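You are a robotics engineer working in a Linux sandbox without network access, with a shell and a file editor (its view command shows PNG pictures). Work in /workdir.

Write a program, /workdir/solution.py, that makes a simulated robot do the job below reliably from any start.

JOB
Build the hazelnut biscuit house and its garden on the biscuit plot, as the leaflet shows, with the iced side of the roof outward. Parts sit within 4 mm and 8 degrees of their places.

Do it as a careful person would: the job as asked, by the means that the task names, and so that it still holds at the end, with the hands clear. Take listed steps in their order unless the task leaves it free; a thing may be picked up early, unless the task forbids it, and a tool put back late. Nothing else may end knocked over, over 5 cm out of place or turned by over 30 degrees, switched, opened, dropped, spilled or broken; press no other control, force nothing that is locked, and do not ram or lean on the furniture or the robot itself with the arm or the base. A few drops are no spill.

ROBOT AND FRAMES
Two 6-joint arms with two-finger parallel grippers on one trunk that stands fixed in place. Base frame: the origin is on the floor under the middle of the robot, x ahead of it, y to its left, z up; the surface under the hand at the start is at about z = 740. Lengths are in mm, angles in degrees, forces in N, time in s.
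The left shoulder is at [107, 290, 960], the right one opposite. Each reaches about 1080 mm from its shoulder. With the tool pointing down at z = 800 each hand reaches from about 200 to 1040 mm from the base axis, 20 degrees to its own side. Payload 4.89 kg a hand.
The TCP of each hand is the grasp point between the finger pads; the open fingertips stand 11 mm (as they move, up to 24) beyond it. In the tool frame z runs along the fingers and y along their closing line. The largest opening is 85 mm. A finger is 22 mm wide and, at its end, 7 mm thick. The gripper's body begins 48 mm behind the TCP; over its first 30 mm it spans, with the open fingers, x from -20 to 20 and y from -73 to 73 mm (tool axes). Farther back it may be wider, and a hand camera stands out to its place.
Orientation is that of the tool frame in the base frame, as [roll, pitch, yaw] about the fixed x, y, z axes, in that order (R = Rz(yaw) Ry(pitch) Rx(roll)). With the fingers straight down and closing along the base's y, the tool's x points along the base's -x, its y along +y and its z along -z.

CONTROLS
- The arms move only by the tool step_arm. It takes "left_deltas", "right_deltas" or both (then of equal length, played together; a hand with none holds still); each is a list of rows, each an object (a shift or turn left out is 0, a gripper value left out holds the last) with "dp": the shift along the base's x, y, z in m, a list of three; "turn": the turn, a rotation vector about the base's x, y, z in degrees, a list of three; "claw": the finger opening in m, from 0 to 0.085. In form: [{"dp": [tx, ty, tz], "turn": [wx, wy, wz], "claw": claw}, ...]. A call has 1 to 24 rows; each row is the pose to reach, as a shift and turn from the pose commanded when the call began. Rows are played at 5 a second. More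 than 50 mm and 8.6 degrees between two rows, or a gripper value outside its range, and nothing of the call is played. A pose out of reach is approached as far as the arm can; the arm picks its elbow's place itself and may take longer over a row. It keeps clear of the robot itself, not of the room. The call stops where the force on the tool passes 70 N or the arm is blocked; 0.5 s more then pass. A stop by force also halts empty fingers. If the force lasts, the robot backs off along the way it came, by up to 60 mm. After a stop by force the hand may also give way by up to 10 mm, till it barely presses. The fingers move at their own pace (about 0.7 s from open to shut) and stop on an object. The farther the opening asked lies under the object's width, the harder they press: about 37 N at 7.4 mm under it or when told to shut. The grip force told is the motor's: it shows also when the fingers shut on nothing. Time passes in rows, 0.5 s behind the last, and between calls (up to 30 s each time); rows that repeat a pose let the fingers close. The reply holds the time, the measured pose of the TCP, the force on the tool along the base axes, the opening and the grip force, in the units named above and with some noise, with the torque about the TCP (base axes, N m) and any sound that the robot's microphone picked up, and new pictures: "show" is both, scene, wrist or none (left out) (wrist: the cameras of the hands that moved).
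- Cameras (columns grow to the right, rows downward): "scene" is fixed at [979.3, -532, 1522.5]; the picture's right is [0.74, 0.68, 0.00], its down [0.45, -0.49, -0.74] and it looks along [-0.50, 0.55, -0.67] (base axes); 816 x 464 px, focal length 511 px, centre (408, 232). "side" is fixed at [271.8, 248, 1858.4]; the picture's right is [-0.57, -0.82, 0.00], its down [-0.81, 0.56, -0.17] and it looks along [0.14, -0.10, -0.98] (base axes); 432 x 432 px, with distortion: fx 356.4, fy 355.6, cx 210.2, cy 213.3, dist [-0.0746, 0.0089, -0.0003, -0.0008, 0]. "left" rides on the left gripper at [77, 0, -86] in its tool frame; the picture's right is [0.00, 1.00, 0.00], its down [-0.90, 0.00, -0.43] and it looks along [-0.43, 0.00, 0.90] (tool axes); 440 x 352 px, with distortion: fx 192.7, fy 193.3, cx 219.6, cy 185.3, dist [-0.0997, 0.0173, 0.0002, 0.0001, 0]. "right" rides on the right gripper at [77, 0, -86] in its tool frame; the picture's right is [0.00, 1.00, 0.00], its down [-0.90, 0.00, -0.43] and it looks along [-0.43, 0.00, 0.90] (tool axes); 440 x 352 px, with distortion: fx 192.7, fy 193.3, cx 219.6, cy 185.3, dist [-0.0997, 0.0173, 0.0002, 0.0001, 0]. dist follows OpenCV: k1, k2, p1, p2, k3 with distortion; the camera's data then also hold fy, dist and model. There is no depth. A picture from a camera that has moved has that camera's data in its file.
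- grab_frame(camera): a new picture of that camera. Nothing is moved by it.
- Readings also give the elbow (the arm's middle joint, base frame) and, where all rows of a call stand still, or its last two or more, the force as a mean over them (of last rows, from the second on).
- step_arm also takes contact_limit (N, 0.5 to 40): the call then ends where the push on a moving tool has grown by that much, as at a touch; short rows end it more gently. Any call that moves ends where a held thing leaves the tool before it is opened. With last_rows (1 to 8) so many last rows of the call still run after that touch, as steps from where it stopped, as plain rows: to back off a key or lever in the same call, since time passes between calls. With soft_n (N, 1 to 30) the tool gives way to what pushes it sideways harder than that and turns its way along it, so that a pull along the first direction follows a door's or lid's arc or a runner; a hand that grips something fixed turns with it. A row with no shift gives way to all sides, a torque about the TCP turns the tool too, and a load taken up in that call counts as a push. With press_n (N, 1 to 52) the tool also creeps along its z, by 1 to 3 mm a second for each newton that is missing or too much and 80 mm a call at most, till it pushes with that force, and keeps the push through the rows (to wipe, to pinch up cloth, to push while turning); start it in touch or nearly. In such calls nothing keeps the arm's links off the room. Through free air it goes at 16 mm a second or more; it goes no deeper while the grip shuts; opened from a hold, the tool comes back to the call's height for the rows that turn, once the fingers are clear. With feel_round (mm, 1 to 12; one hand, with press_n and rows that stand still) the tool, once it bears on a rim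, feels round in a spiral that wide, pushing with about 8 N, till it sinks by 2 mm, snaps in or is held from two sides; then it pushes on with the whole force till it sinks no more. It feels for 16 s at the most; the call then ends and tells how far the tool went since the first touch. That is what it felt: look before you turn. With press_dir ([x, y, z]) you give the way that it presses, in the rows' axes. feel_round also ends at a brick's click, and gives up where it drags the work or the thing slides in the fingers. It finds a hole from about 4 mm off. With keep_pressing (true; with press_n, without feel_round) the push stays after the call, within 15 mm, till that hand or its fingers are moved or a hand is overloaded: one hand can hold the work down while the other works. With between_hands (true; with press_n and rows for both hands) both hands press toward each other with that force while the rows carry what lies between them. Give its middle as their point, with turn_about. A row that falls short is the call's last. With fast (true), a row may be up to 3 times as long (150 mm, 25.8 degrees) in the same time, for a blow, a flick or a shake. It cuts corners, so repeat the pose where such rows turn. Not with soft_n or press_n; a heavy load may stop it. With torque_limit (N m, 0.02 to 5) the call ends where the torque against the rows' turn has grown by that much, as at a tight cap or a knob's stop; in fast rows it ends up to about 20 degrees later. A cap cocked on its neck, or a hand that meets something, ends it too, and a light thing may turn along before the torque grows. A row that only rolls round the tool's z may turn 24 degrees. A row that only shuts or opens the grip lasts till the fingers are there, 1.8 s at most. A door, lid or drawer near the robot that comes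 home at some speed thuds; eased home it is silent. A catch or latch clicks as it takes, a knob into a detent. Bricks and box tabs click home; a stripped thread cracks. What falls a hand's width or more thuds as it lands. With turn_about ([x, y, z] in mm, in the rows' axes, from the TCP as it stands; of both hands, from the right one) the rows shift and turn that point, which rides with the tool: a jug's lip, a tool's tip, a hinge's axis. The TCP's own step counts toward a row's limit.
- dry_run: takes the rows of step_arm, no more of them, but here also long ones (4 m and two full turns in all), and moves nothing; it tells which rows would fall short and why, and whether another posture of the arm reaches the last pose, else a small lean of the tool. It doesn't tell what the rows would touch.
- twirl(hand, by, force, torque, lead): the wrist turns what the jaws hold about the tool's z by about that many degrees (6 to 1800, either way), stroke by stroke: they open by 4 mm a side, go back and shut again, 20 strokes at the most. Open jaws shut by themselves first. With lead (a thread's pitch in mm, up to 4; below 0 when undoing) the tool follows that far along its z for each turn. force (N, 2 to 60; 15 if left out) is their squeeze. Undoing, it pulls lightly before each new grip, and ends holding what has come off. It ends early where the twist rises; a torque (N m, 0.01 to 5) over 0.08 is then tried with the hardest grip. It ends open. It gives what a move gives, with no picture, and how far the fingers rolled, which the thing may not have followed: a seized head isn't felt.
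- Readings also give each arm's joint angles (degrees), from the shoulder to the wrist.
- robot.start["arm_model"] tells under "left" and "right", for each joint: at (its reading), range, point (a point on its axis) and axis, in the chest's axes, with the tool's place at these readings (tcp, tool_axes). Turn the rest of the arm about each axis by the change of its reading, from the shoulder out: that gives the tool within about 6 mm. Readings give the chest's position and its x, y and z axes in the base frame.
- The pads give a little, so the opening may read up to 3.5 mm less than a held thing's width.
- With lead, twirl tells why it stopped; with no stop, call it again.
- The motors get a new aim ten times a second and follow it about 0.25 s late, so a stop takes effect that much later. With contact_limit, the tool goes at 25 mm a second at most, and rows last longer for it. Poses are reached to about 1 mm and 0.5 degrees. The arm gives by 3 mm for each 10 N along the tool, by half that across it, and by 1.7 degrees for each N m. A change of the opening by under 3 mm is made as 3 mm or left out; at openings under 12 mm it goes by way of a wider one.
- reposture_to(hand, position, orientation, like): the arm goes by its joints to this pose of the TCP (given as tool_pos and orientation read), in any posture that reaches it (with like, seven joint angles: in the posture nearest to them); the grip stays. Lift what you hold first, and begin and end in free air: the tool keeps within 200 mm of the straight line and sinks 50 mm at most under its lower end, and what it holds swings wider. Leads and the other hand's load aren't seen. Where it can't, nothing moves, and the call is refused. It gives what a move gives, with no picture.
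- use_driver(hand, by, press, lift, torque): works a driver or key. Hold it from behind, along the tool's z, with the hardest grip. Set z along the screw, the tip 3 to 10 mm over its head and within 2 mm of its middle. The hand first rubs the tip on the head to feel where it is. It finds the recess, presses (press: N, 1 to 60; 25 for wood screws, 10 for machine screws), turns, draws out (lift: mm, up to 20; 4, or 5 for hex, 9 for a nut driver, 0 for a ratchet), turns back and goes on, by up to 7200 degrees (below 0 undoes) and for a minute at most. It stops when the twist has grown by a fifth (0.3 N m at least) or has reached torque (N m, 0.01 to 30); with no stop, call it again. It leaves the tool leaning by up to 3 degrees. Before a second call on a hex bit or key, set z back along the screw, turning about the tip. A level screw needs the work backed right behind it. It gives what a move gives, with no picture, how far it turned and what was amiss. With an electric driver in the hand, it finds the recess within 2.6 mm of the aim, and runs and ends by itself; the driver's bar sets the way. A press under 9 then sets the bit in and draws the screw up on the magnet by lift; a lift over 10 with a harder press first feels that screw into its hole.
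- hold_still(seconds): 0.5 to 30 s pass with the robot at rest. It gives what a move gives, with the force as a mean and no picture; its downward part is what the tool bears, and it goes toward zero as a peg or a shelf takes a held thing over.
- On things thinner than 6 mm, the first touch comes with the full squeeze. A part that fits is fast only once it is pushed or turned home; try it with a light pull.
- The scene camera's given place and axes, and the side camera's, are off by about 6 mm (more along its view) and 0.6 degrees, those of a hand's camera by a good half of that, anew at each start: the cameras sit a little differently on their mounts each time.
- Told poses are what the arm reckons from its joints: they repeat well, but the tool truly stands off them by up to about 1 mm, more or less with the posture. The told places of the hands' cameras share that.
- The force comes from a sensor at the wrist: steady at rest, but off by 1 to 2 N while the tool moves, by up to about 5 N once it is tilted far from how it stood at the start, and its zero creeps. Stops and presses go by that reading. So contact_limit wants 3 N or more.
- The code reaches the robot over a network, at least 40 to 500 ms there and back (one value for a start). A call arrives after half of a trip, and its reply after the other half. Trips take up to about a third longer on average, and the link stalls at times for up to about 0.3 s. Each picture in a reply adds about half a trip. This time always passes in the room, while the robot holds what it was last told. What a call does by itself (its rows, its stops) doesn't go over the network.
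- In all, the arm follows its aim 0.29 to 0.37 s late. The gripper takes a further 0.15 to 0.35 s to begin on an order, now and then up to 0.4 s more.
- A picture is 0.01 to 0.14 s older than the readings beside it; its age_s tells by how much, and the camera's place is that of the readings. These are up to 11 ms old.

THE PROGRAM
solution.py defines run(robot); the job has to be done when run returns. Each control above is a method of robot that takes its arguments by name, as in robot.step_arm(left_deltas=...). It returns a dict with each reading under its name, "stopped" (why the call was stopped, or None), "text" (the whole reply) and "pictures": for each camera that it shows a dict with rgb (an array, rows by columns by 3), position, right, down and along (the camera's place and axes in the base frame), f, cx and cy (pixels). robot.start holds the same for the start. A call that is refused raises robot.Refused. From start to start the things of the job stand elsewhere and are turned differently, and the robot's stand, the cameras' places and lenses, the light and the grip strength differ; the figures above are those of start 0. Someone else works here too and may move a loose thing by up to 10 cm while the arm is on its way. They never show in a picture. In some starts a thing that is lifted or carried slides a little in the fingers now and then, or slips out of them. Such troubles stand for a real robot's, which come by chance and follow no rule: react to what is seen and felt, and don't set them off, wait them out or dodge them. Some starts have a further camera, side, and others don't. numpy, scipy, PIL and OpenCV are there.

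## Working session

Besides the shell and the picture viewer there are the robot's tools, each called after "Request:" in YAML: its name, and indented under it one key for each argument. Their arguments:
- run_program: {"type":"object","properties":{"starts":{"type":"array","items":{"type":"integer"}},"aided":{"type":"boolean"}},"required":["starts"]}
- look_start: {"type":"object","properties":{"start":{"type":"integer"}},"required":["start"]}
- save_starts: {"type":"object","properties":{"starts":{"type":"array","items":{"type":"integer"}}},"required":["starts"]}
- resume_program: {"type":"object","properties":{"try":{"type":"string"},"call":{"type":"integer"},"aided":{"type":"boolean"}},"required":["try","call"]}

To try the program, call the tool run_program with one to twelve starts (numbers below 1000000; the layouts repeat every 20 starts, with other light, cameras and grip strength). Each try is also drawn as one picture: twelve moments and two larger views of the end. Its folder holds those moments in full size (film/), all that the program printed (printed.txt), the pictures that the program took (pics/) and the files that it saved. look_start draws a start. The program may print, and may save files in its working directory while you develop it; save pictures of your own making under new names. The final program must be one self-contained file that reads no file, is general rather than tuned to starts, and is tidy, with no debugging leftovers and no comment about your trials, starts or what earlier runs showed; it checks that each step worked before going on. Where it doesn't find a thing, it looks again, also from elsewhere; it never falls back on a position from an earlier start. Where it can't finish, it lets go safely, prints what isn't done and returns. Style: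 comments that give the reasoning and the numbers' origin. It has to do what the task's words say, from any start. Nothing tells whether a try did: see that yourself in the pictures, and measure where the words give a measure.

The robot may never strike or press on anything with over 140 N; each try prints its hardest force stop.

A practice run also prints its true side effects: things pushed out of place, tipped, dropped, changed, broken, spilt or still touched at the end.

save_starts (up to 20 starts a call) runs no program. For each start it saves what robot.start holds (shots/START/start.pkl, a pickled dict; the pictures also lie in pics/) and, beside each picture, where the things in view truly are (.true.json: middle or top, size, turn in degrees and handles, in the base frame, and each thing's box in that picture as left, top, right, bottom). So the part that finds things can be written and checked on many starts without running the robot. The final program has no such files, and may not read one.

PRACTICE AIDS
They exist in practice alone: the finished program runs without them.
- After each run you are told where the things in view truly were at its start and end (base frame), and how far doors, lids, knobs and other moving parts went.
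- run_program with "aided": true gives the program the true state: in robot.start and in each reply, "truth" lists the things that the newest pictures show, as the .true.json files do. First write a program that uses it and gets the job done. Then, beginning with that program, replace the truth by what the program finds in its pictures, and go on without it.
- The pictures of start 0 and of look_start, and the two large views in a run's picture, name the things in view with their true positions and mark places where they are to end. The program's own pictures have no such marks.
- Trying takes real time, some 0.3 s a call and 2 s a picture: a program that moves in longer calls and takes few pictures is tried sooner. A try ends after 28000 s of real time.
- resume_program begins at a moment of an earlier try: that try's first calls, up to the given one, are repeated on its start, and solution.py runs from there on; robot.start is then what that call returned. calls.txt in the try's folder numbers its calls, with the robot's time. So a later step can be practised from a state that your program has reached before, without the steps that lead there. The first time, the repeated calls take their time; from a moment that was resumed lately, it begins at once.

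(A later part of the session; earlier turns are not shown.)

Request:
run_program:
  starts: [700,701,702,703,704,705,706,707,708,709,710,711]

```text
start 700: the program ran to its end; ended at 964 s after 602 calls; force stops 0; side effects: none; picture: runs/056_start700/film.png
truly, at the start (base frame, mm): biscuit plot middle [512.0, -41.0, 750.0], turned 179.0 degrees; biscuit wall middle [382.0, -300.0, 785.0], turned -86.0 degrees; window gable middle [637.0, -284.0, 808.0], turned -86.0 degrees; roof panel middle [535.0, -291.0, 796.0], turned 70.0 degrees; fir tree foot middle [578.0, 338.0, 775.0], turned -91.0 degrees; fir tree crown middle [629.0, 336.0, 786.0], turned -91.0 degrees; gate post middle [426.0, 371.0, 776.0], turned -91.0 degrees; biscuit wall middle [433.0, -297.0, 785.0], turned -86.0 degrees; doorway gable middle [586.0, -287.0, 808.0], turned -86.0 degrees; roof panel middle [484.0, -294.0, 796.0], turned 70.0 degrees; fir tree foot middle [576.0, 238.0, 775.0], turned -91.0 degrees; fir tree crown middle [627.0, 237.0, 786.0], turned -91.0 degrees; gate post middle [375.0, 373.0, 776.0], turned -91.0 degrees; biscuit fence middle [527.0, 339.0, 768.0], turned -91.0 degrees; biscuit fence middle [525.0, 239.0, 768.0], turned -91.0 degrees; biscuit fence middle [476.0, 340.0, 768.0], turned -91.0 degrees
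truly, at the end (base frame, mm): biscuit plot middle [512.0, -41.0, 750.0], turned 179.0 degrees; biscuit wall middle [560.0, -57.0, 788.0], turned -91.0 degrees; window gable middle [512.0, -102.0, 820.0], turned -1.0 degrees; roof panel middle [551.0, -56.0, 847.0], turned 179.0 degrees; fir tree foot middle [623.0, -104.0, 779.0], turned 179.0 degrees; fir tree crown middle [398.0, -100.0, 798.0], turned -91.0 degrees; gate post middle [539.0, 58.0, 778.0], turned -91.0 degrees; biscuit wall middle [464.0, -55.0, 788.0], turned -91.0 degrees; doorway gable middle [514.0, -10.0, 820.0], turned -1.0 degrees; roof panel middle [475.0, -55.0, 847.0], turned -1.0 degrees; fir tree foot middle [399.0, -100.0, 779.0], turned 179.0 degrees; fir tree crown middle [623.0, -104.0, 798.0], turned -90.0 degrees; gate post middle [487.0, 59.0, 778.0], turned -91.0 degrees; biscuit fence middle [644.0, -9.0, 771.0], turned -91.0 degrees; biscuit fence middle [599.0, 57.0, 771.0], turned 179.0 degrees; biscuit fence middle [381.0, -5.0, 771.0], turned -91.0 degrees
The house and its garden are built.

start 701: the program ran to its end; ended at 972 s after 624 calls; force stops 0; side effects: none; picture: runs/056_start701/film.png
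truly, at the start (base frame, mm): biscuit plot middle [471.0, 86.0, 750.0], turned -96.0 degrees; biscuit wall middle [328.0, -214.0, 785.0], turned -96.0 degrees; window gable middle [582.0, -240.0, 808.0], turned -96.0 degrees; roof panel middle [480.0, -230.0, 796.0], turned 61.0 degrees; fir tree foot middle [525.0, 435.0, 775.0], turned -90.0 degrees; fir tree crown middle [576.0, 435.0, 786.0], turned -90.0 degrees; gate post middle [372.0, 465.0, 776.0], turned -90.0 degrees; biscuit wall middle [379.0, -219.0, 785.0], turned -96.0 degrees; doorway gable middle [531.0, -235.0, 808.0], turned -96.0 degrees; roof panel middle [430.0, -225.0, 796.0], turned 61.0 degrees; fir tree foot middle [525.0, 335.0, 775.0], turned -90.0 degrees; fir tree crown middle [576.0, 335.0, 786.0], turned -90.0 degrees; gate post middle [321.0, 465.0, 776.0], turned -90.0 degrees; biscuit fence middle [474.0, 435.0, 768.0], turned -90.0 degrees; biscuit fence middle [474.0, 335.0, 768.0], turned -90.0 degrees; biscuit fence middle [423.0, 435.0, 768.0], turned -90.0 degrees
truly, at the end (base frame, mm): biscuit plot middle [471.0, 86.0, 750.0], turned -96.0 degrees; biscuit wall middle [492.0, 132.0, 788.0], turned 174.0 degrees; window gable middle [533.0, 81.0, 820.0], turned -96.0 degrees; roof panel middle [491.0, 123.0, 847.0], turned -96.0 degrees; fir tree foot middle [541.0, 191.0, 779.0], turned -95.0 degrees; fir tree crown middle [540.0, 191.0, 798.0], turned -5.0 degrees; gate post middle [374.0, 122.0, 778.0], turned -96.0 degrees; biscuit wall middle [482.0, 37.0, 788.0], turned 174.0 degrees; doorway gable middle [441.0, 90.0, 820.0], turned -96.0 degrees; roof panel middle [484.0, 47.0, 847.0], turned 84.0 degrees; fir tree foot middle [519.0, -32.0, 779.0], turned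 -96.0 degrees; fir tree crown middle [519.0, -32.0, 798.0], turned -5.0 degrees; gate post middle [369.0, 70.0, 778.0], turned 129.0 degrees; biscuit fence middle [379.0, 180.0, 771.0], turned -96.0 degrees; biscuit fence middle [363.0, 11.0, 771.0], turned -96.0 degrees; biscuit fence middle [449.0, 221.0, 771.0], turned -5.0 degrees
The house and its garden are built.

start 702: the program ran to its end; ended at 1440 s after 822 calls; force stops 0; side effects: none; picture: runs/056_start702/film.png
truly, at the start (base frame, mm): biscuit plot middle [635.0, -74.0, 750.0], turned 90.0 degrees; biscuit wall middle [469.0, -351.0, 785.0], turned -89.0 degrees; window gable middle [724.0, -347.0, 808.0], turned -89.0 degrees; roof panel middle [622.0, -349.0, 796.0], turned 68.0 degrees; fir tree foot middle [675.0, 285.0, 775.0], turned -90.0 degrees; fir tree crown middle [726.0, 285.0, 786.0], turned -90.0 degrees; gate post middle [522.0, 315.0, 776.0], turned -90.0 degrees; biscuit wall middle [520.0, -350.0, 785.0], turned -89.0 degrees; doorway gable middle [673.0, -348.0, 808.0], turned -89.0 degrees; roof panel middle [571.0, -349.0, 796.0], turned 68.0 degrees; fir tree foot middle [675.0, 185.0, 775.0], turned -90.0 degrees; fir tree crown middle [726.0, 185.0, 786.0], turned -90.0 degrees; gate post middle [471.0, 315.0, 776.0], turned -90.0 degrees; biscuit fence middle [624.0, 285.0, 768.0], turned -90.0 degrees; biscuit fence middle [624.0, 185.0, 768.0], turned -90.0 degrees; biscuit fence middle [573.0, 285.0, 768.0], turned -90.0 degrees
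truly, at the end (base frame, mm): biscuit plot middle [635.0, -74.0, 750.0], turned 90.0 degrees; biscuit wall middle [619.0, -123.0, 788.0], turned 0.0 degrees; window gable middle [574.0, -75.0, 820.0], turned -90.0 degrees; roof panel middle [620.0, -114.0, 847.0], turned 90.0 degrees; fir tree foot middle [575.0, -187.0, 779.0], turned -90.0 degrees; fir tree crown middle [576.0, -187.0, 798.0], turned 180.0 degrees; gate post middle [735.0, -100.0, 778.0], turned -90.0 degrees; biscuit wall middle [620.0, -27.0, 788.0], turned 0.0 degrees; doorway gable middle [666.0, -75.0, 820.0], turned -90.0 degrees; roof panel middle [620.0, -37.0, 847.0], turned 90.0 degrees; fir tree foot middle [575.0, 37.0, 779.0], turned -90.0 degrees; fir tree crown middle [575.0, 37.0, 798.0], turned 0.0 degrees; gate post middle [735.0, -48.0, 778.0], turned -90.0 degrees; biscuit fence middle [670.0, -207.0, 771.0], turned 0.0 degrees; biscuit fence middle [671.0, 58.0, 771.0], turned 0.0 degrees; biscuit fence middle [736.0, 10.0, 771.0], turned -90.0 degrees
Right roof panel: the roof slipped out of the fingers.
The house and its garden are built.

start 703: the program ran to its end; ended at 885 s after 586 calls; force stops 0; side effects: none; picture: runs/056_start703/film.png
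truly, at the start (base frame, mm): biscuit plot middle [515.0, -68.0, 750.0], turned -97.0 degrees; biscuit wall middle [370.0, -409.0, 785.0], turned -82.0 degrees; window gable middle [623.0, -375.0, 808.0], turned -82.0 degrees; roof panel middle [521.0, -389.0, 796.0], turned 74.0 degrees; fir tree foot middle [575.0, 285.0, 775.0], turned -90.0 degrees; fir tree crown middle [626.0, 285.0, 786.0], turned -90.0 degrees; gate post middle [422.0, 315.0, 776.0], turned -90.0 degrees; biscuit wall middle [420.0, -402.0, 785.0], turned -82.0 degrees; doorway gable middle [572.0, -382.0, 808.0], turned -82.0 degrees; roof panel middle [471.0, -395.0, 796.0], turned 74.0 degrees; fir tree foot middle [575.0, 185.0, 775.0], turned -90.0 degrees; fir tree crown middle [626.0, 185.0, 786.0], turned -90.0 degrees; gate post middle [371.0, 315.0, 776.0], turned -90.0 degrees; biscuit fence middle [524.0, 285.0, 768.0], turned -90.0 degrees; biscuit fence middle [524.0, 185.0, 768.0], turned -90.0 degrees; biscuit fence middle [473.0, 285.0, 768.0], turned -90.0 degrees
truly, at the end (base frame, mm): biscuit plot middle [515.0, -68.0, 750.0], turned -97.0 degrees; biscuit wall middle [536.0, -21.0, 788.0], turned -7.0 degrees; window gable middle [575.0, -74.0, 820.0], turned -97.0 degrees; roof panel middle [534.0, -30.0, 847.0], turned -97.0 degrees; fir tree foot middle [589.0, 36.0, 779.0], turned -97.0 degrees; fir tree crown middle [590.0, 36.0, 798.0], turned -7.0 degrees; gate post middle [419.0, -29.0, 778.0], turned -142.0 degrees; biscuit wall middle [524.0, -116.0, 788.0], turned -7.0 degrees; doorway gable middle [484.0, -62.0, 820.0], turned -97.0 degrees; roof panel middle [524.0, -106.0, 847.0], turned 83.0 degrees; fir tree foot middle [561.0, -186.0, 779.0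], turned -97.0 degrees; fir tree crown middle [561.0, -186.0, 798.0], turned -7.0 degrees; gate post middle [413.0, -81.0, 778.0], turned -143.0 degrees; biscuit fence middle [427.0, 29.0, 771.0], turned -97.0 degrees; biscuit fence middle [406.0, -140.0, 771.0], turned -97.0 degrees; biscuit fence middle [498.0, 68.0, 771.0], turned -7.0 degrees
The house and its garden are built.

start 704: the program ran to its end; ended at 1164 s after 687 calls; force stops 0; side effects: none; picture: runs/056_start704/film.png
truly, at the start (base frame, mm): biscuit plot middle [536.0, -92.0, 750.0], turned -175.0 degrees; biscuit wall middle [380.0, -381.0, 785.0], turned -81.0 degrees; window gable middle [632.0, -342.0, 808.0], turned -81.0 degrees; roof panel middle [532.0, -358.0, 796.0], turned 76.0 degrees; fir tree foot middle [580.0, 286.0, 775.0], turned -92.0 degrees; fir tree crown middle [631.0, 284.0, 786.0], turned -92.0 degrees; gate post middle [429.0, 321.0, 776.0], turned -92.0 degrees; biscuit wall middle [431.0, -373.0, 785.0], turned -81.0 degrees; doorway gable middle [582.0, -350.0, 808.0], turned -81.0 degrees; roof panel middle [481.0, -365.0, 796.0], turned 76.0 degrees; fir tree foot middle [577.0, 186.0, 775.0], turned -92.0 degrees; fir tree crown middle [628.0, 184.0, 786.0], turned -92.0 degrees; gate post middle [378.0, 323.0, 776.0], turned -92.0 degrees; biscuit fence middle [529.0, 288.0, 768.0], turned -92.0 degrees; biscuit fence middle [526.0, 188.0, 768.0], turned -92.0 degrees; biscuit fence middle [478.0, 289.0, 768.0], turned -92.0 degrees
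truly, at the end (base frame, mm): biscuit plot middle [536.0, -92.0, 750.0], turned -175.0 degrees; biscuit wall middle [586.0, -102.0, 788.0], turned -85.0 degrees; window gable middle [542.0, -152.0, 820.0], turned 5.0 degrees; roof panel middle [577.0, -102.0, 846.0], turned -175.0 degrees; fir tree foot middle [653.0, -142.0, 779.0], turned -175.0 degrees; fir tree crown middle [653.0, -142.0, 798.0], turned -85.0 degrees; gate post middle [554.0, 10.0, 778.0], turned -85.0 degrees; biscuit wall middle [490.0, -110.0, 788.0], turned -85.0 degrees; doorway gable middle [535.0, -61.0, 820.0], turned 5.0 degrees; roof panel middle [500.0, -109.0, 847.0], turned 5.0 degrees; fir tree foot middle [430.0, -160.0, 779.0], turned -175.0 degrees; fir tree crown middle [430.0, -160.0, 798.0], turned -85.0 degrees; gate post middle [502.0, 6.0, 778.0], turned -75.0 degrees; biscuit fence middle [665.0, -47.0, 771.0], turned -86.0 degrees; biscuit fence middle [613.0, 16.0, 771.0], turned -175.0 degrees; biscuit fence middle [402.0, -68.0, 771.0], turned -86.0 degrees
The house and its garden are built.

start 705: the program ran to its end; ended at 1432 s after 862 calls; force stops 0; side effects: none; picture: runs/056_start705/film.png
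truly, at the start (base frame, mm): biscuit plot middle [687.0, -68.0, 750.0], turned -96.0 degrees; biscuit wall middle [520.0, -381.0, 785.0], turned -86.0 degrees; window gable middle [774.0, -365.0, 808.0], turned -86.0 degrees; roof panel middle [672.0, -371.0, 796.0], turned 71.0 degrees; fir tree foot middle [725.0, 285.0, 775.0], turned -90.0 degrees; fir tree crown middle [776.0, 285.0, 786.0], turned -90.0 degrees; gate post middle [572.0, 315.0, 776.0], turned -90.0 degrees; biscuit wall middle [571.0, -378.0, 785.0], turned -86.0 degrees; doorway gable middle [723.0, -368.0, 808.0], turned -86.0 degrees; roof panel middle [622.0, -374.0, 796.0], turned 71.0 degrees; fir tree foot middle [725.0, 185.0, 775.0], turned -90.0 degrees; fir tree crown middle [776.0, 185.0, 786.0], turned -90.0 degrees; gate post middle [521.0, 315.0, 776.0], turned -90.0 degrees; biscuit fence middle [674.0, 285.0, 768.0], turned -90.0 degrees; biscuit fence middle [674.0, 185.0, 768.0], turned -90.0 degrees; biscuit fence middle [623.0, 285.0, 768.0], turned -90.0 degrees
truly, at the end (base frame, mm): biscuit plot middle [687.0, -68.0, 750.0], turned -96.0 degrees; biscuit wall middle [706.0, -21.0, 788.0], turned -6.0 degrees; window gable middle [746.0, -73.0, 820.0], turned -96.0 degrees; roof panel middle [704.0, -30.0, 847.0], turned -96.0 degrees; fir tree foot middle [757.0, 37.0, 779.0], turned -95.0 degrees; fir tree crown middle [758.0, 37.0, 798.0], turned -6.0 degrees; gate post middle [590.0, -33.0, 778.0], turned -96.0 degrees; biscuit wall middle [696.0, -117.0, 788.0], turned -6.0 degrees; doorway gable middle [655.0, -64.0, 820.0], turned -96.0 degrees; roof panel middle [697.0, -107.0, 847.0], turned 84.0 degrees; fir tree foot middle [736.0, -186.0, 779.0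], turned -96.0 degrees; fir tree crown middle [736.0, -185.0, 798.0], turned -6.0 degrees; gate post middle [585.0, -85.0, 778.0], turned -141.0 degrees; biscuit fence middle [665.0, 67.0, 771.0], turned -5.0 degrees; biscuit fence middle [578.0, -143.0, 771.0], turned -96.0 degrees; biscuit fence middle [640.0, -197.0, 771.0], turned 174.0 degrees
Left wall: the wall slipped out of the fingers.
Right front fence: the fence slipped out of the fingers.
The house and its garden are built.

start 706: the program ran to its end; ended at 1242 s after 787 calls; force stops 0; side effects: none; picture: runs/056_start706/film.png
truly, at the start (base frame, mm): biscuit plot middle [497.0, 46.0, 750.0], turned -11.0 degrees; biscuit wall middle [371.0, -248.0, 785.0], turned -86.0 degrees; window gable middle [625.0, -231.0, 808.0], turned -86.0 degrees; roof panel middle [524.0, -238.0, 796.0], turned 71.0 degrees; fir tree foot middle [583.0, 387.0, 775.0], turned -94.0 degrees; fir tree crown middle [634.0, 383.0, 786.0], turned -94.0 degrees; gate post middle [432.0, 428.0, 776.0], turned -94.0 degrees; biscuit wall middle [422.0, -245.0, 785.0], turned -86.0 degrees; doorway gable middle [574.0, -234.0, 808.0], turned -86.0 degrees; roof panel middle [473.0, -241.0, 796.0], turned 71.0 degrees; fir tree foot middle [575.0, 287.0, 775.0], turned -94.0 degrees; fir tree crown middle [626.0, 283.0, 786.0], turned -94.0 degrees; gate post middle [382.0, 432.0, 776.0], turned -94.0 degrees; biscuit fence middle [532.0, 391.0, 768.0], turned -94.0 degrees; biscuit fence middle [525.0, 291.0, 768.0], turned -94.0 degrees; biscuit fence middle [481.0, 394.0, 768.0], turned -94.0 degrees
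truly, at the end (base frame, mm): biscuit plot middle [497.0, 46.0, 750.0], turned -11.0 degrees; biscuit wall middle [452.0, 70.0, 788.0], turned -101.0 degrees; window gable middle [508.0, 107.0, 820.0], turned -11.0 degrees; roof panel middle [537.0, 55.0, 847.0], turned 169.0 degrees; fir tree foot middle [400.0, 127.0, 779.0], turned -11.0 degrees; fir tree crown middle [399.0, 127.0, 798.0], turned -101.0 degrees; gate post middle [453.0, -47.0, 778.0], turned -131.0 degrees; biscuit wall middle [547.0, 52.0, 788.0], turned -101.0 degrees; doorway gable middle [490.0, 17.0, 820.0], turned -11.0 degrees; roof panel middle [461.0, 69.0, 847.0], turned -11.0 degrees; fir tree foot middle [619.0, 84.0, 779.0], turned 169.0 degrees; fir tree crown middle [619.0, 84.0, 798.0], turned -101.0 degrees; gate post middle [504.0, -57.0, 778.0], turned -101.0 degrees; biscuit fence middle [620.0, -13.0, 771.0], turned -101.0 degrees; biscuit fence middle [562.0, -67.0, 771.0], turned -11.0 degrees; biscuit fence middle [362.0, 37.0, 771.0], turned -101.0 degrees
Right fir foot: the foot slipped out of the fingers.
Left gate post: the post slipped out of the fingers.
Right gate post: the post slipped out of the fingers.
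The house and its garden are built.

start 707: the program ran to its end; ended at 1018 s after 653 calls; force stops 0; side effects: none; picture: runs/056_start707/film.png
truly, at the start (base frame, mm): biscuit plot middle [518.0, -85.0, 750.0], turned -15.0 degrees; biscuit wall middle [380.0, -462.0, 785.0], turned -72.0 degrees; window gable middle [622.0, -383.0, 808.0], turned -72.0 degrees; roof panel middle [525.0, -415.0, 796.0], turned 85.0 degrees; fir tree foot middle [575.0, 285.0, 775.0], turned -90.0 degrees; fir tree crown middle [626.0, 285.0, 786.0], turned -90.0 degrees; gate post middle [422.0, 315.0, 776.0], turned -90.0 degrees; biscuit wall middle [428.0, -446.0, 785.0], turned -72.0 degrees; doorway gable middle [574.0, -399.0, 808.0], turned -72.0 degrees; roof panel middle [477.0, -430.0, 796.0], turned 85.0 degrees; fir tree foot middle [575.0, 185.0, 775.0], turned -90.0 degrees; fir tree crown middle [626.0, 185.0, 786.0], turned -90.0 degrees; gate post middle [371.0, 315.0, 776.0], turned -90.0 degrees; biscuit fence middle [524.0, 285.0, 768.0], turned -90.0 degrees; biscuit fence middle [524.0, 185.0, 768.0], turned -90.0 degrees; biscuit fence middle [473.0, 285.0, 768.0], turned -90.0 degrees
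truly, at the end (base frame, mm): biscuit plot middle [518.0, -85.0, 750.0], turned -15.0 degrees; biscuit wall middle [475.0, -57.0, 788.0], turned -105.0 degrees; window gable middle [533.0, -24.0, 820.0], turned -15.0 degrees; roof panel middle [484.0, -60.0, 847.0], turned -15.0 degrees; fir tree foot middle [425.0, 2.0, 779.0], turned -15.0 degrees; fir tree crown middle [425.0, 3.0, 798.0], turned -105.0 degrees; gate post middle [467.0, -175.0, 778.0], turned -105.0 degrees; biscuit wall middle [568.0, -82.0, 788.0], turned -105.0 degrees; doorway gable middle [508.0, -114.0, 820.0], turned -15.0 degrees; roof panel middle [558.0, -79.0, 847.0], turned 165.0 degrees; fir tree foot middle [642.0, -57.0, 779.0], turned -15.0 degrees; fir tree crown middle [642.0, -58.0, 798.0], turned -105.0 degrees; gate post middle [516.0, -188.0, 778.0], turned -105.0 degrees; biscuit fence middle [637.0, -153.0, 771.0], turned -106.0 degrees; biscuit fence middle [574.0, -205.0, 771.0], turned -16.0 degrees; biscuit fence middle [382.0, -84.0, 771.0], turned -106.0 degrees
The house and its garden are built.

start 708: the program ran to its end; ended at 1144 s after 610 calls; force stops 0; side effects: none; picture: runs/056_start708/film.png
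truly, at the start (base frame, mm): biscuit plot middle [590.0, 32.0, 750.0], turned -85.0 degrees; biscuit wall middle [479.0, -290.0, 785.0], turned -86.0 degrees; window gable middle [733.0, -271.0, 808.0], turned -86.0 degrees; roof panel middle [631.0, -279.0, 796.0], turned 71.0 degrees; fir tree foot middle [685.0, 388.0, 775.0], turned -94.0 degrees; fir tree crown middle [736.0, 384.0, 786.0], turned -94.0 degrees; gate post middle [535.0, 430.0, 776.0], turned -94.0 degrees; biscuit wall middle [530.0, -286.0, 785.0], turned -86.0 degrees; doorway gable middle [682.0, -275.0, 808.0], turned -86.0 degrees; roof panel middle [581.0, -283.0, 796.0], turned 71.0 degrees; fir tree foot middle [678.0, 289.0, 775.0], turned -94.0 degrees; fir tree crown middle [728.0, 285.0, 786.0], turned -94.0 degrees; gate post middle [484.0, 434.0, 776.0], turned -94.0 degrees; biscuit fence middle [634.0, 392.0, 768.0], turned -94.0 degrees; biscuit fence middle [627.0, 292.0, 768.0], turned -94.0 degrees; biscuit fence middle [583.0, 396.0, 768.0], turned -94.0 degrees
truly, at the end (base frame, mm): biscuit plot middle [590.0, 32.0, 750.0], turned -85.0 degrees; biscuit wall middle [601.0, 81.0, 788.0], turned -175.0 degrees; window gable middle [651.0, 38.0, 820.0], turned -85.0 degrees; roof panel middle [608.0, -4.0, 847.0], turned 95.0 degrees; fir tree foot middle [640.0, 150.0, 779.0], turned -85.0 degrees; fir tree crown middle [640.0, 150.0, 798.0], turned -175.0 degrees; gate post middle [493.0, -3.0, 778.0], turned -174.0 degrees; biscuit wall middle [610.0, -15.0, 788.0], turned -175.0 degrees; doorway gable middle [560.0, 30.0, 820.0], turned -85.0 degrees; roof panel middle [602.0, 72.0, 847.0], turned -85.0 degrees; fir tree foot middle [660.0, -74.0, 779.0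], turned -85.0 degrees; fir tree crown middle [659.0, -74.0, 798.0], turned -175.0 degrees; gate post middle [488.0, 48.0, 778.0], turned -175.0 degrees; biscuit fence middle [482.0, 107.0, 771.0], turned -85.0 degrees; biscuit fence middle [499.0, -62.0, 771.0], turned -85.0 degrees; biscuit fence middle [543.0, 161.0, 771.0], turned -175.0 degrees
The house and its garden are built.

start 709: the program ran to its end; ended at 1129 s after 706 calls; force stops 0; side effects: none; picture: runs/056_start709/film.png
truly, at the start (base frame, mm): biscuit plot middle [498.0, -70.0, 750.0], turned -90.0 degrees; biscuit wall middle [369.0, -391.0, 785.0], turned -89.0 degrees; window gable middle [624.0, -385.0, 808.0], turned -89.0 degrees; roof panel middle [522.0, -387.0, 796.0], turned 68.0 degrees; fir tree foot middle [574.0, 285.0, 775.0], turned -90.0 degrees; fir tree crown middle [625.0, 285.0, 786.0], turned -90.0 degrees; gate post middle [421.0, 315.0, 776.0], turned -90.0 degrees; biscuit wall middle [420.0, -389.0, 785.0], turned -89.0 degrees; doorway gable middle [573.0, -386.0, 808.0], turned -89.0 degrees; roof panel middle [471.0, -388.0, 796.0], turned 68.0 degrees; fir tree foot middle [574.0, 185.0, 775.0], turned -90.0 degrees; fir tree crown middle [625.0, 185.0, 786.0], turned -90.0 degrees; gate post middle [370.0, 315.0, 776.0], turned -90.0 degrees; biscuit fence middle [523.0, 285.0, 768.0], turned -90.0 degrees; biscuit fence middle [523.0, 185.0, 768.0], turned -90.0 degrees; biscuit fence middle [472.0, 285.0, 768.0], turned -90.0 degrees
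truly, at the end (base frame, mm): biscuit plot middle [498.0, -70.0, 750.0], turned -90.0 degrees; biscuit wall middle [512.0, -21.0, 788.0], turned -1.0 degrees; window gable middle [558.0, -69.0, 820.0], turned -90.0 degrees; roof panel middle [511.0, -30.0, 847.0], turned -91.0 degrees; fir tree foot middle [558.0, 42.0, 779.0], turned -90.0 degrees; fir tree crown middle [559.0, 43.0, 798.0], turned 180.0 degrees; gate post middle [398.0, -44.0, 778.0], turned -135.0 degrees; biscuit wall middle [512.0, -117.0, 788.0], turned -1.0 degrees; doorway gable middle [466.0, -68.0, 820.0], turned -91.0 degrees; roof panel middle [512.0, -107.0, 847.0], turned 89.0 degrees; fir tree foot middle [558.0, -182.0, 779.0], turned -90.0 degrees; fir tree crown middle [558.0, -181.0, 798.0], turned 179.0 degrees; gate post middle [398.0, -95.0, 778.0], turned -135.0 degrees; biscuit fence middle [398.0, 16.0, 771.0], turned -90.0 degrees; biscuit fence middle [398.0, -155.0, 771.0], turned -90.0 degrees; biscuit fence middle [463.0, 62.0, 771.0], turned 0.0 degrees
The house and its garden are built.

start 710: the program ran to its end; ended at 1390 s after 810 calls; force stops 0; side effects: none; picture: runs/056_start710/film.png
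truly, at the start (base frame, mm): biscuit plot middle [481.0, -22.0, 750.0], turned -91.0 degrees; biscuit wall middle [371.0, -328.0, 785.0], turned -87.0 degrees; window gable middle [626.0, -316.0, 808.0], turned -87.0 degrees; roof panel middle [524.0, -321.0, 796.0], turned 70.0 degrees; fir tree foot middle [575.0, 335.0, 775.0], turned -90.0 degrees; fir tree crown middle [626.0, 335.0, 786.0], turned -90.0 degrees; gate post middle [422.0, 365.0, 776.0], turned -90.0 degrees; biscuit wall middle [422.0, -326.0, 785.0], turned -87.0 degrees; doorway gable middle [575.0, -319.0, 808.0], turned -87.0 degrees; roof panel middle [473.0, -323.0, 796.0], turned 70.0 degrees; fir tree foot middle [575.0, 235.0, 775.0], turned -90.0 degrees; fir tree crown middle [626.0, 235.0, 786.0], turned -90.0 degrees; gate post middle [371.0, 365.0, 776.0], turned -90.0 degrees; biscuit fence middle [524.0, 335.0, 768.0], turned -90.0 degrees; biscuit fence middle [524.0, 235.0, 768.0], turned -90.0 degrees; biscuit fence middle [473.0, 335.0, 768.0], turned -90.0 degrees
truly, at the end (base frame, mm): biscuit plot middle [481.0, -22.0, 750.0], turned -91.0 degrees; biscuit wall middle [497.0, 26.0, 788.0], turned -1.0 degrees; window gable middle [542.0, -22.0, 820.0], turned -91.0 degrees; roof panel middle [496.0, -59.0, 846.0], turned 89.0 degrees; fir tree foot middle [543.0, 89.0, 779.0], turned -91.0 degrees; fir tree crown middle [542.0, 89.0, 798.0], turned -1.0 degrees; gate post middle [382.0, 5.0, 778.0], turned -136.0 degrees; biscuit wall middle [495.0, -70.0, 788.0], turned -1.0 degrees; doorway gable middle [450.0, -20.0, 820.0], turned -91.0 degrees; roof panel middle [496.0, 17.0, 847.0], turned -91.0 degrees; fir tree foot middle [540.0, -135.0, 779.0], turned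 -91.0 degrees; fir tree crown middle [539.0, -135.0, 798.0], turned -1.0 degrees; gate post middle [381.0, -46.0, 778.0], turned -136.0 degrees; biscuit fence middle [383.0, 64.0, 771.0], turned -91.0 degrees; biscuit fence middle [380.0, -106.0, 771.0], turned -91.0 degrees; biscuit fence middle [449.0, 111.0, 771.0], turned -1.0 degrees
Left side fence: the fence slipped out of the fingers.
The house and its garden are built.

start 711: the program ran to its end; ended at 979 s after 605 calls; force stops 0; side effects: none; picture: runs/056_start711/film.png
truly, at the start (base frame, mm): biscuit plot middle [611.0, -32.0, 750.0], turned -92.0 degrees; biscuit wall middle [420.0, -333.0, 785.0], turned -86.0 degrees; window gable middle [674.0, -314.0, 808.0], turned -86.0 degrees; roof panel middle [572.0, -322.0, 796.0], turned 71.0 degrees; fir tree foot middle [625.0, 335.0, 775.0], turned -90.0 degrees; fir tree crown middle [676.0, 335.0, 786.0], turned -90.0 degrees; gate post middle [472.0, 365.0, 776.0], turned -90.0 degrees; biscuit wall middle [470.0, -330.0, 785.0], turned -86.0 degrees; doorway gable middle [623.0, -318.0, 808.0], turned -86.0 degrees; roof panel middle [521.0, -326.0, 796.0], turned 71.0 degrees; fir tree foot middle [625.0, 235.0, 775.0], turned -90.0 degrees; fir tree crown middle [676.0, 235.0, 786.0], turned -90.0 degrees; gate post middle [421.0, 365.0, 776.0], turned -90.0 degrees; biscuit fence middle [574.0, 335.0, 768.0], turned -90.0 degrees; biscuit fence middle [574.0, 235.0, 768.0], turned -90.0 degrees; biscuit fence middle [523.0, 335.0, 768.0], turned -90.0 degrees
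truly, at the end (base frame, mm): biscuit plot middle [611.0, -32.0, 750.0], turned -92.0 degrees; biscuit wall middle [629.0, 16.0, 788.0], turned -2.0 degrees; window gable middle [673.0, -33.0, 820.0], turned -92.0 degrees; roof panel middle [629.0, 7.0, 847.0], turned -92.0 degrees; fir tree foot middle [675.0, 77.0, 779.0], turned -92.0 degrees; fir tree crown middle [675.0, 78.0, 798.0], turned -2.0 degrees; gate post middle [512.0, -1.0, 778.0], turned -138.0 degrees; biscuit wall middle [625.0, -80.0, 788.0], turned -2.0 degrees; doorway gable middle [581.0, -29.0, 820.0], turned -92.0 degrees; roof panel middle [625.0, -70.0, 847.0], turned 88.0 degrees; fir tree foot middle [666.0, -147.0, 779.0], turned -92.0 degrees; fir tree crown middle [665.0, -147.0, 798.0], turned -2.0 degrees; gate post middle [510.0, -54.0, 778.0], turned -138.0 degrees; biscuit fence middle [581.0, 102.0, 771.0], turned -3.0 degrees; biscuit fence middle [570.0, -162.0, 771.0], turned 178.0 degrees; biscuit fence middle [514.0, 58.0, 771.0], turned -93.0 degrees
The house and its garden are built.
```

```bash
cd /workdir/dev && md5sum ../solution.py ../runs/056_start700/solution.py; cat ends.py; ./py ends.py 056; ls ../runs/056_start700 ../runs/056_start700/film
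```

```text
c6f8c9e01cd98203fb3b02e11bc16b88  ../solution.py
c6f8c9e01cd98203fb3b02e11bc16b88  ../runs/056_start700/solution.py
# ends.py RUN : crops of the last check's pictures of every start of a run
import sys,glob,json,cv2,numpy as np
ims=[]
for d in sorted(glob.glob(f'/workdir/runs/{sys.argv[1]}*')):
    fs=sorted(glob.glob(d+'/pics/*_left.png')+glob.glob(d+'/pics/*_right.png'),key=lambda f:int(f.split('/')[-1].split('_')[0]))[-4:]
    row=[]
    for f in fs:
        im=cv2.imread(f)[25:225,105:335]; row.append(im)
    cv2.putText(row[0],d.split('start')[-1],(3,16),0,.55,(0,0,255),2)
    ims.append(np.hstack(row))
while len(ims)%2: ims.append(0*ims[0])
out=np.vstack([np.hstack(ims[k:k+2]) for k in range(0,len(ims),2)])
cv2.imwrite('/workdir/v/a.png',out); print(out.shape)
(1200, 1840, 3)
../runs/056_start700:
calls.txt
film
film.png
pics
printed.txt
solution.py

../runs/056_start700/film:
00_0s.png
01_45s.png
02_75s.png
03_121s.png
04_169s.png
05_246s.png
06_306s.png
07_426s.png
08_590s.png
09_770s.png
10_857s.png
11_964s.png
```

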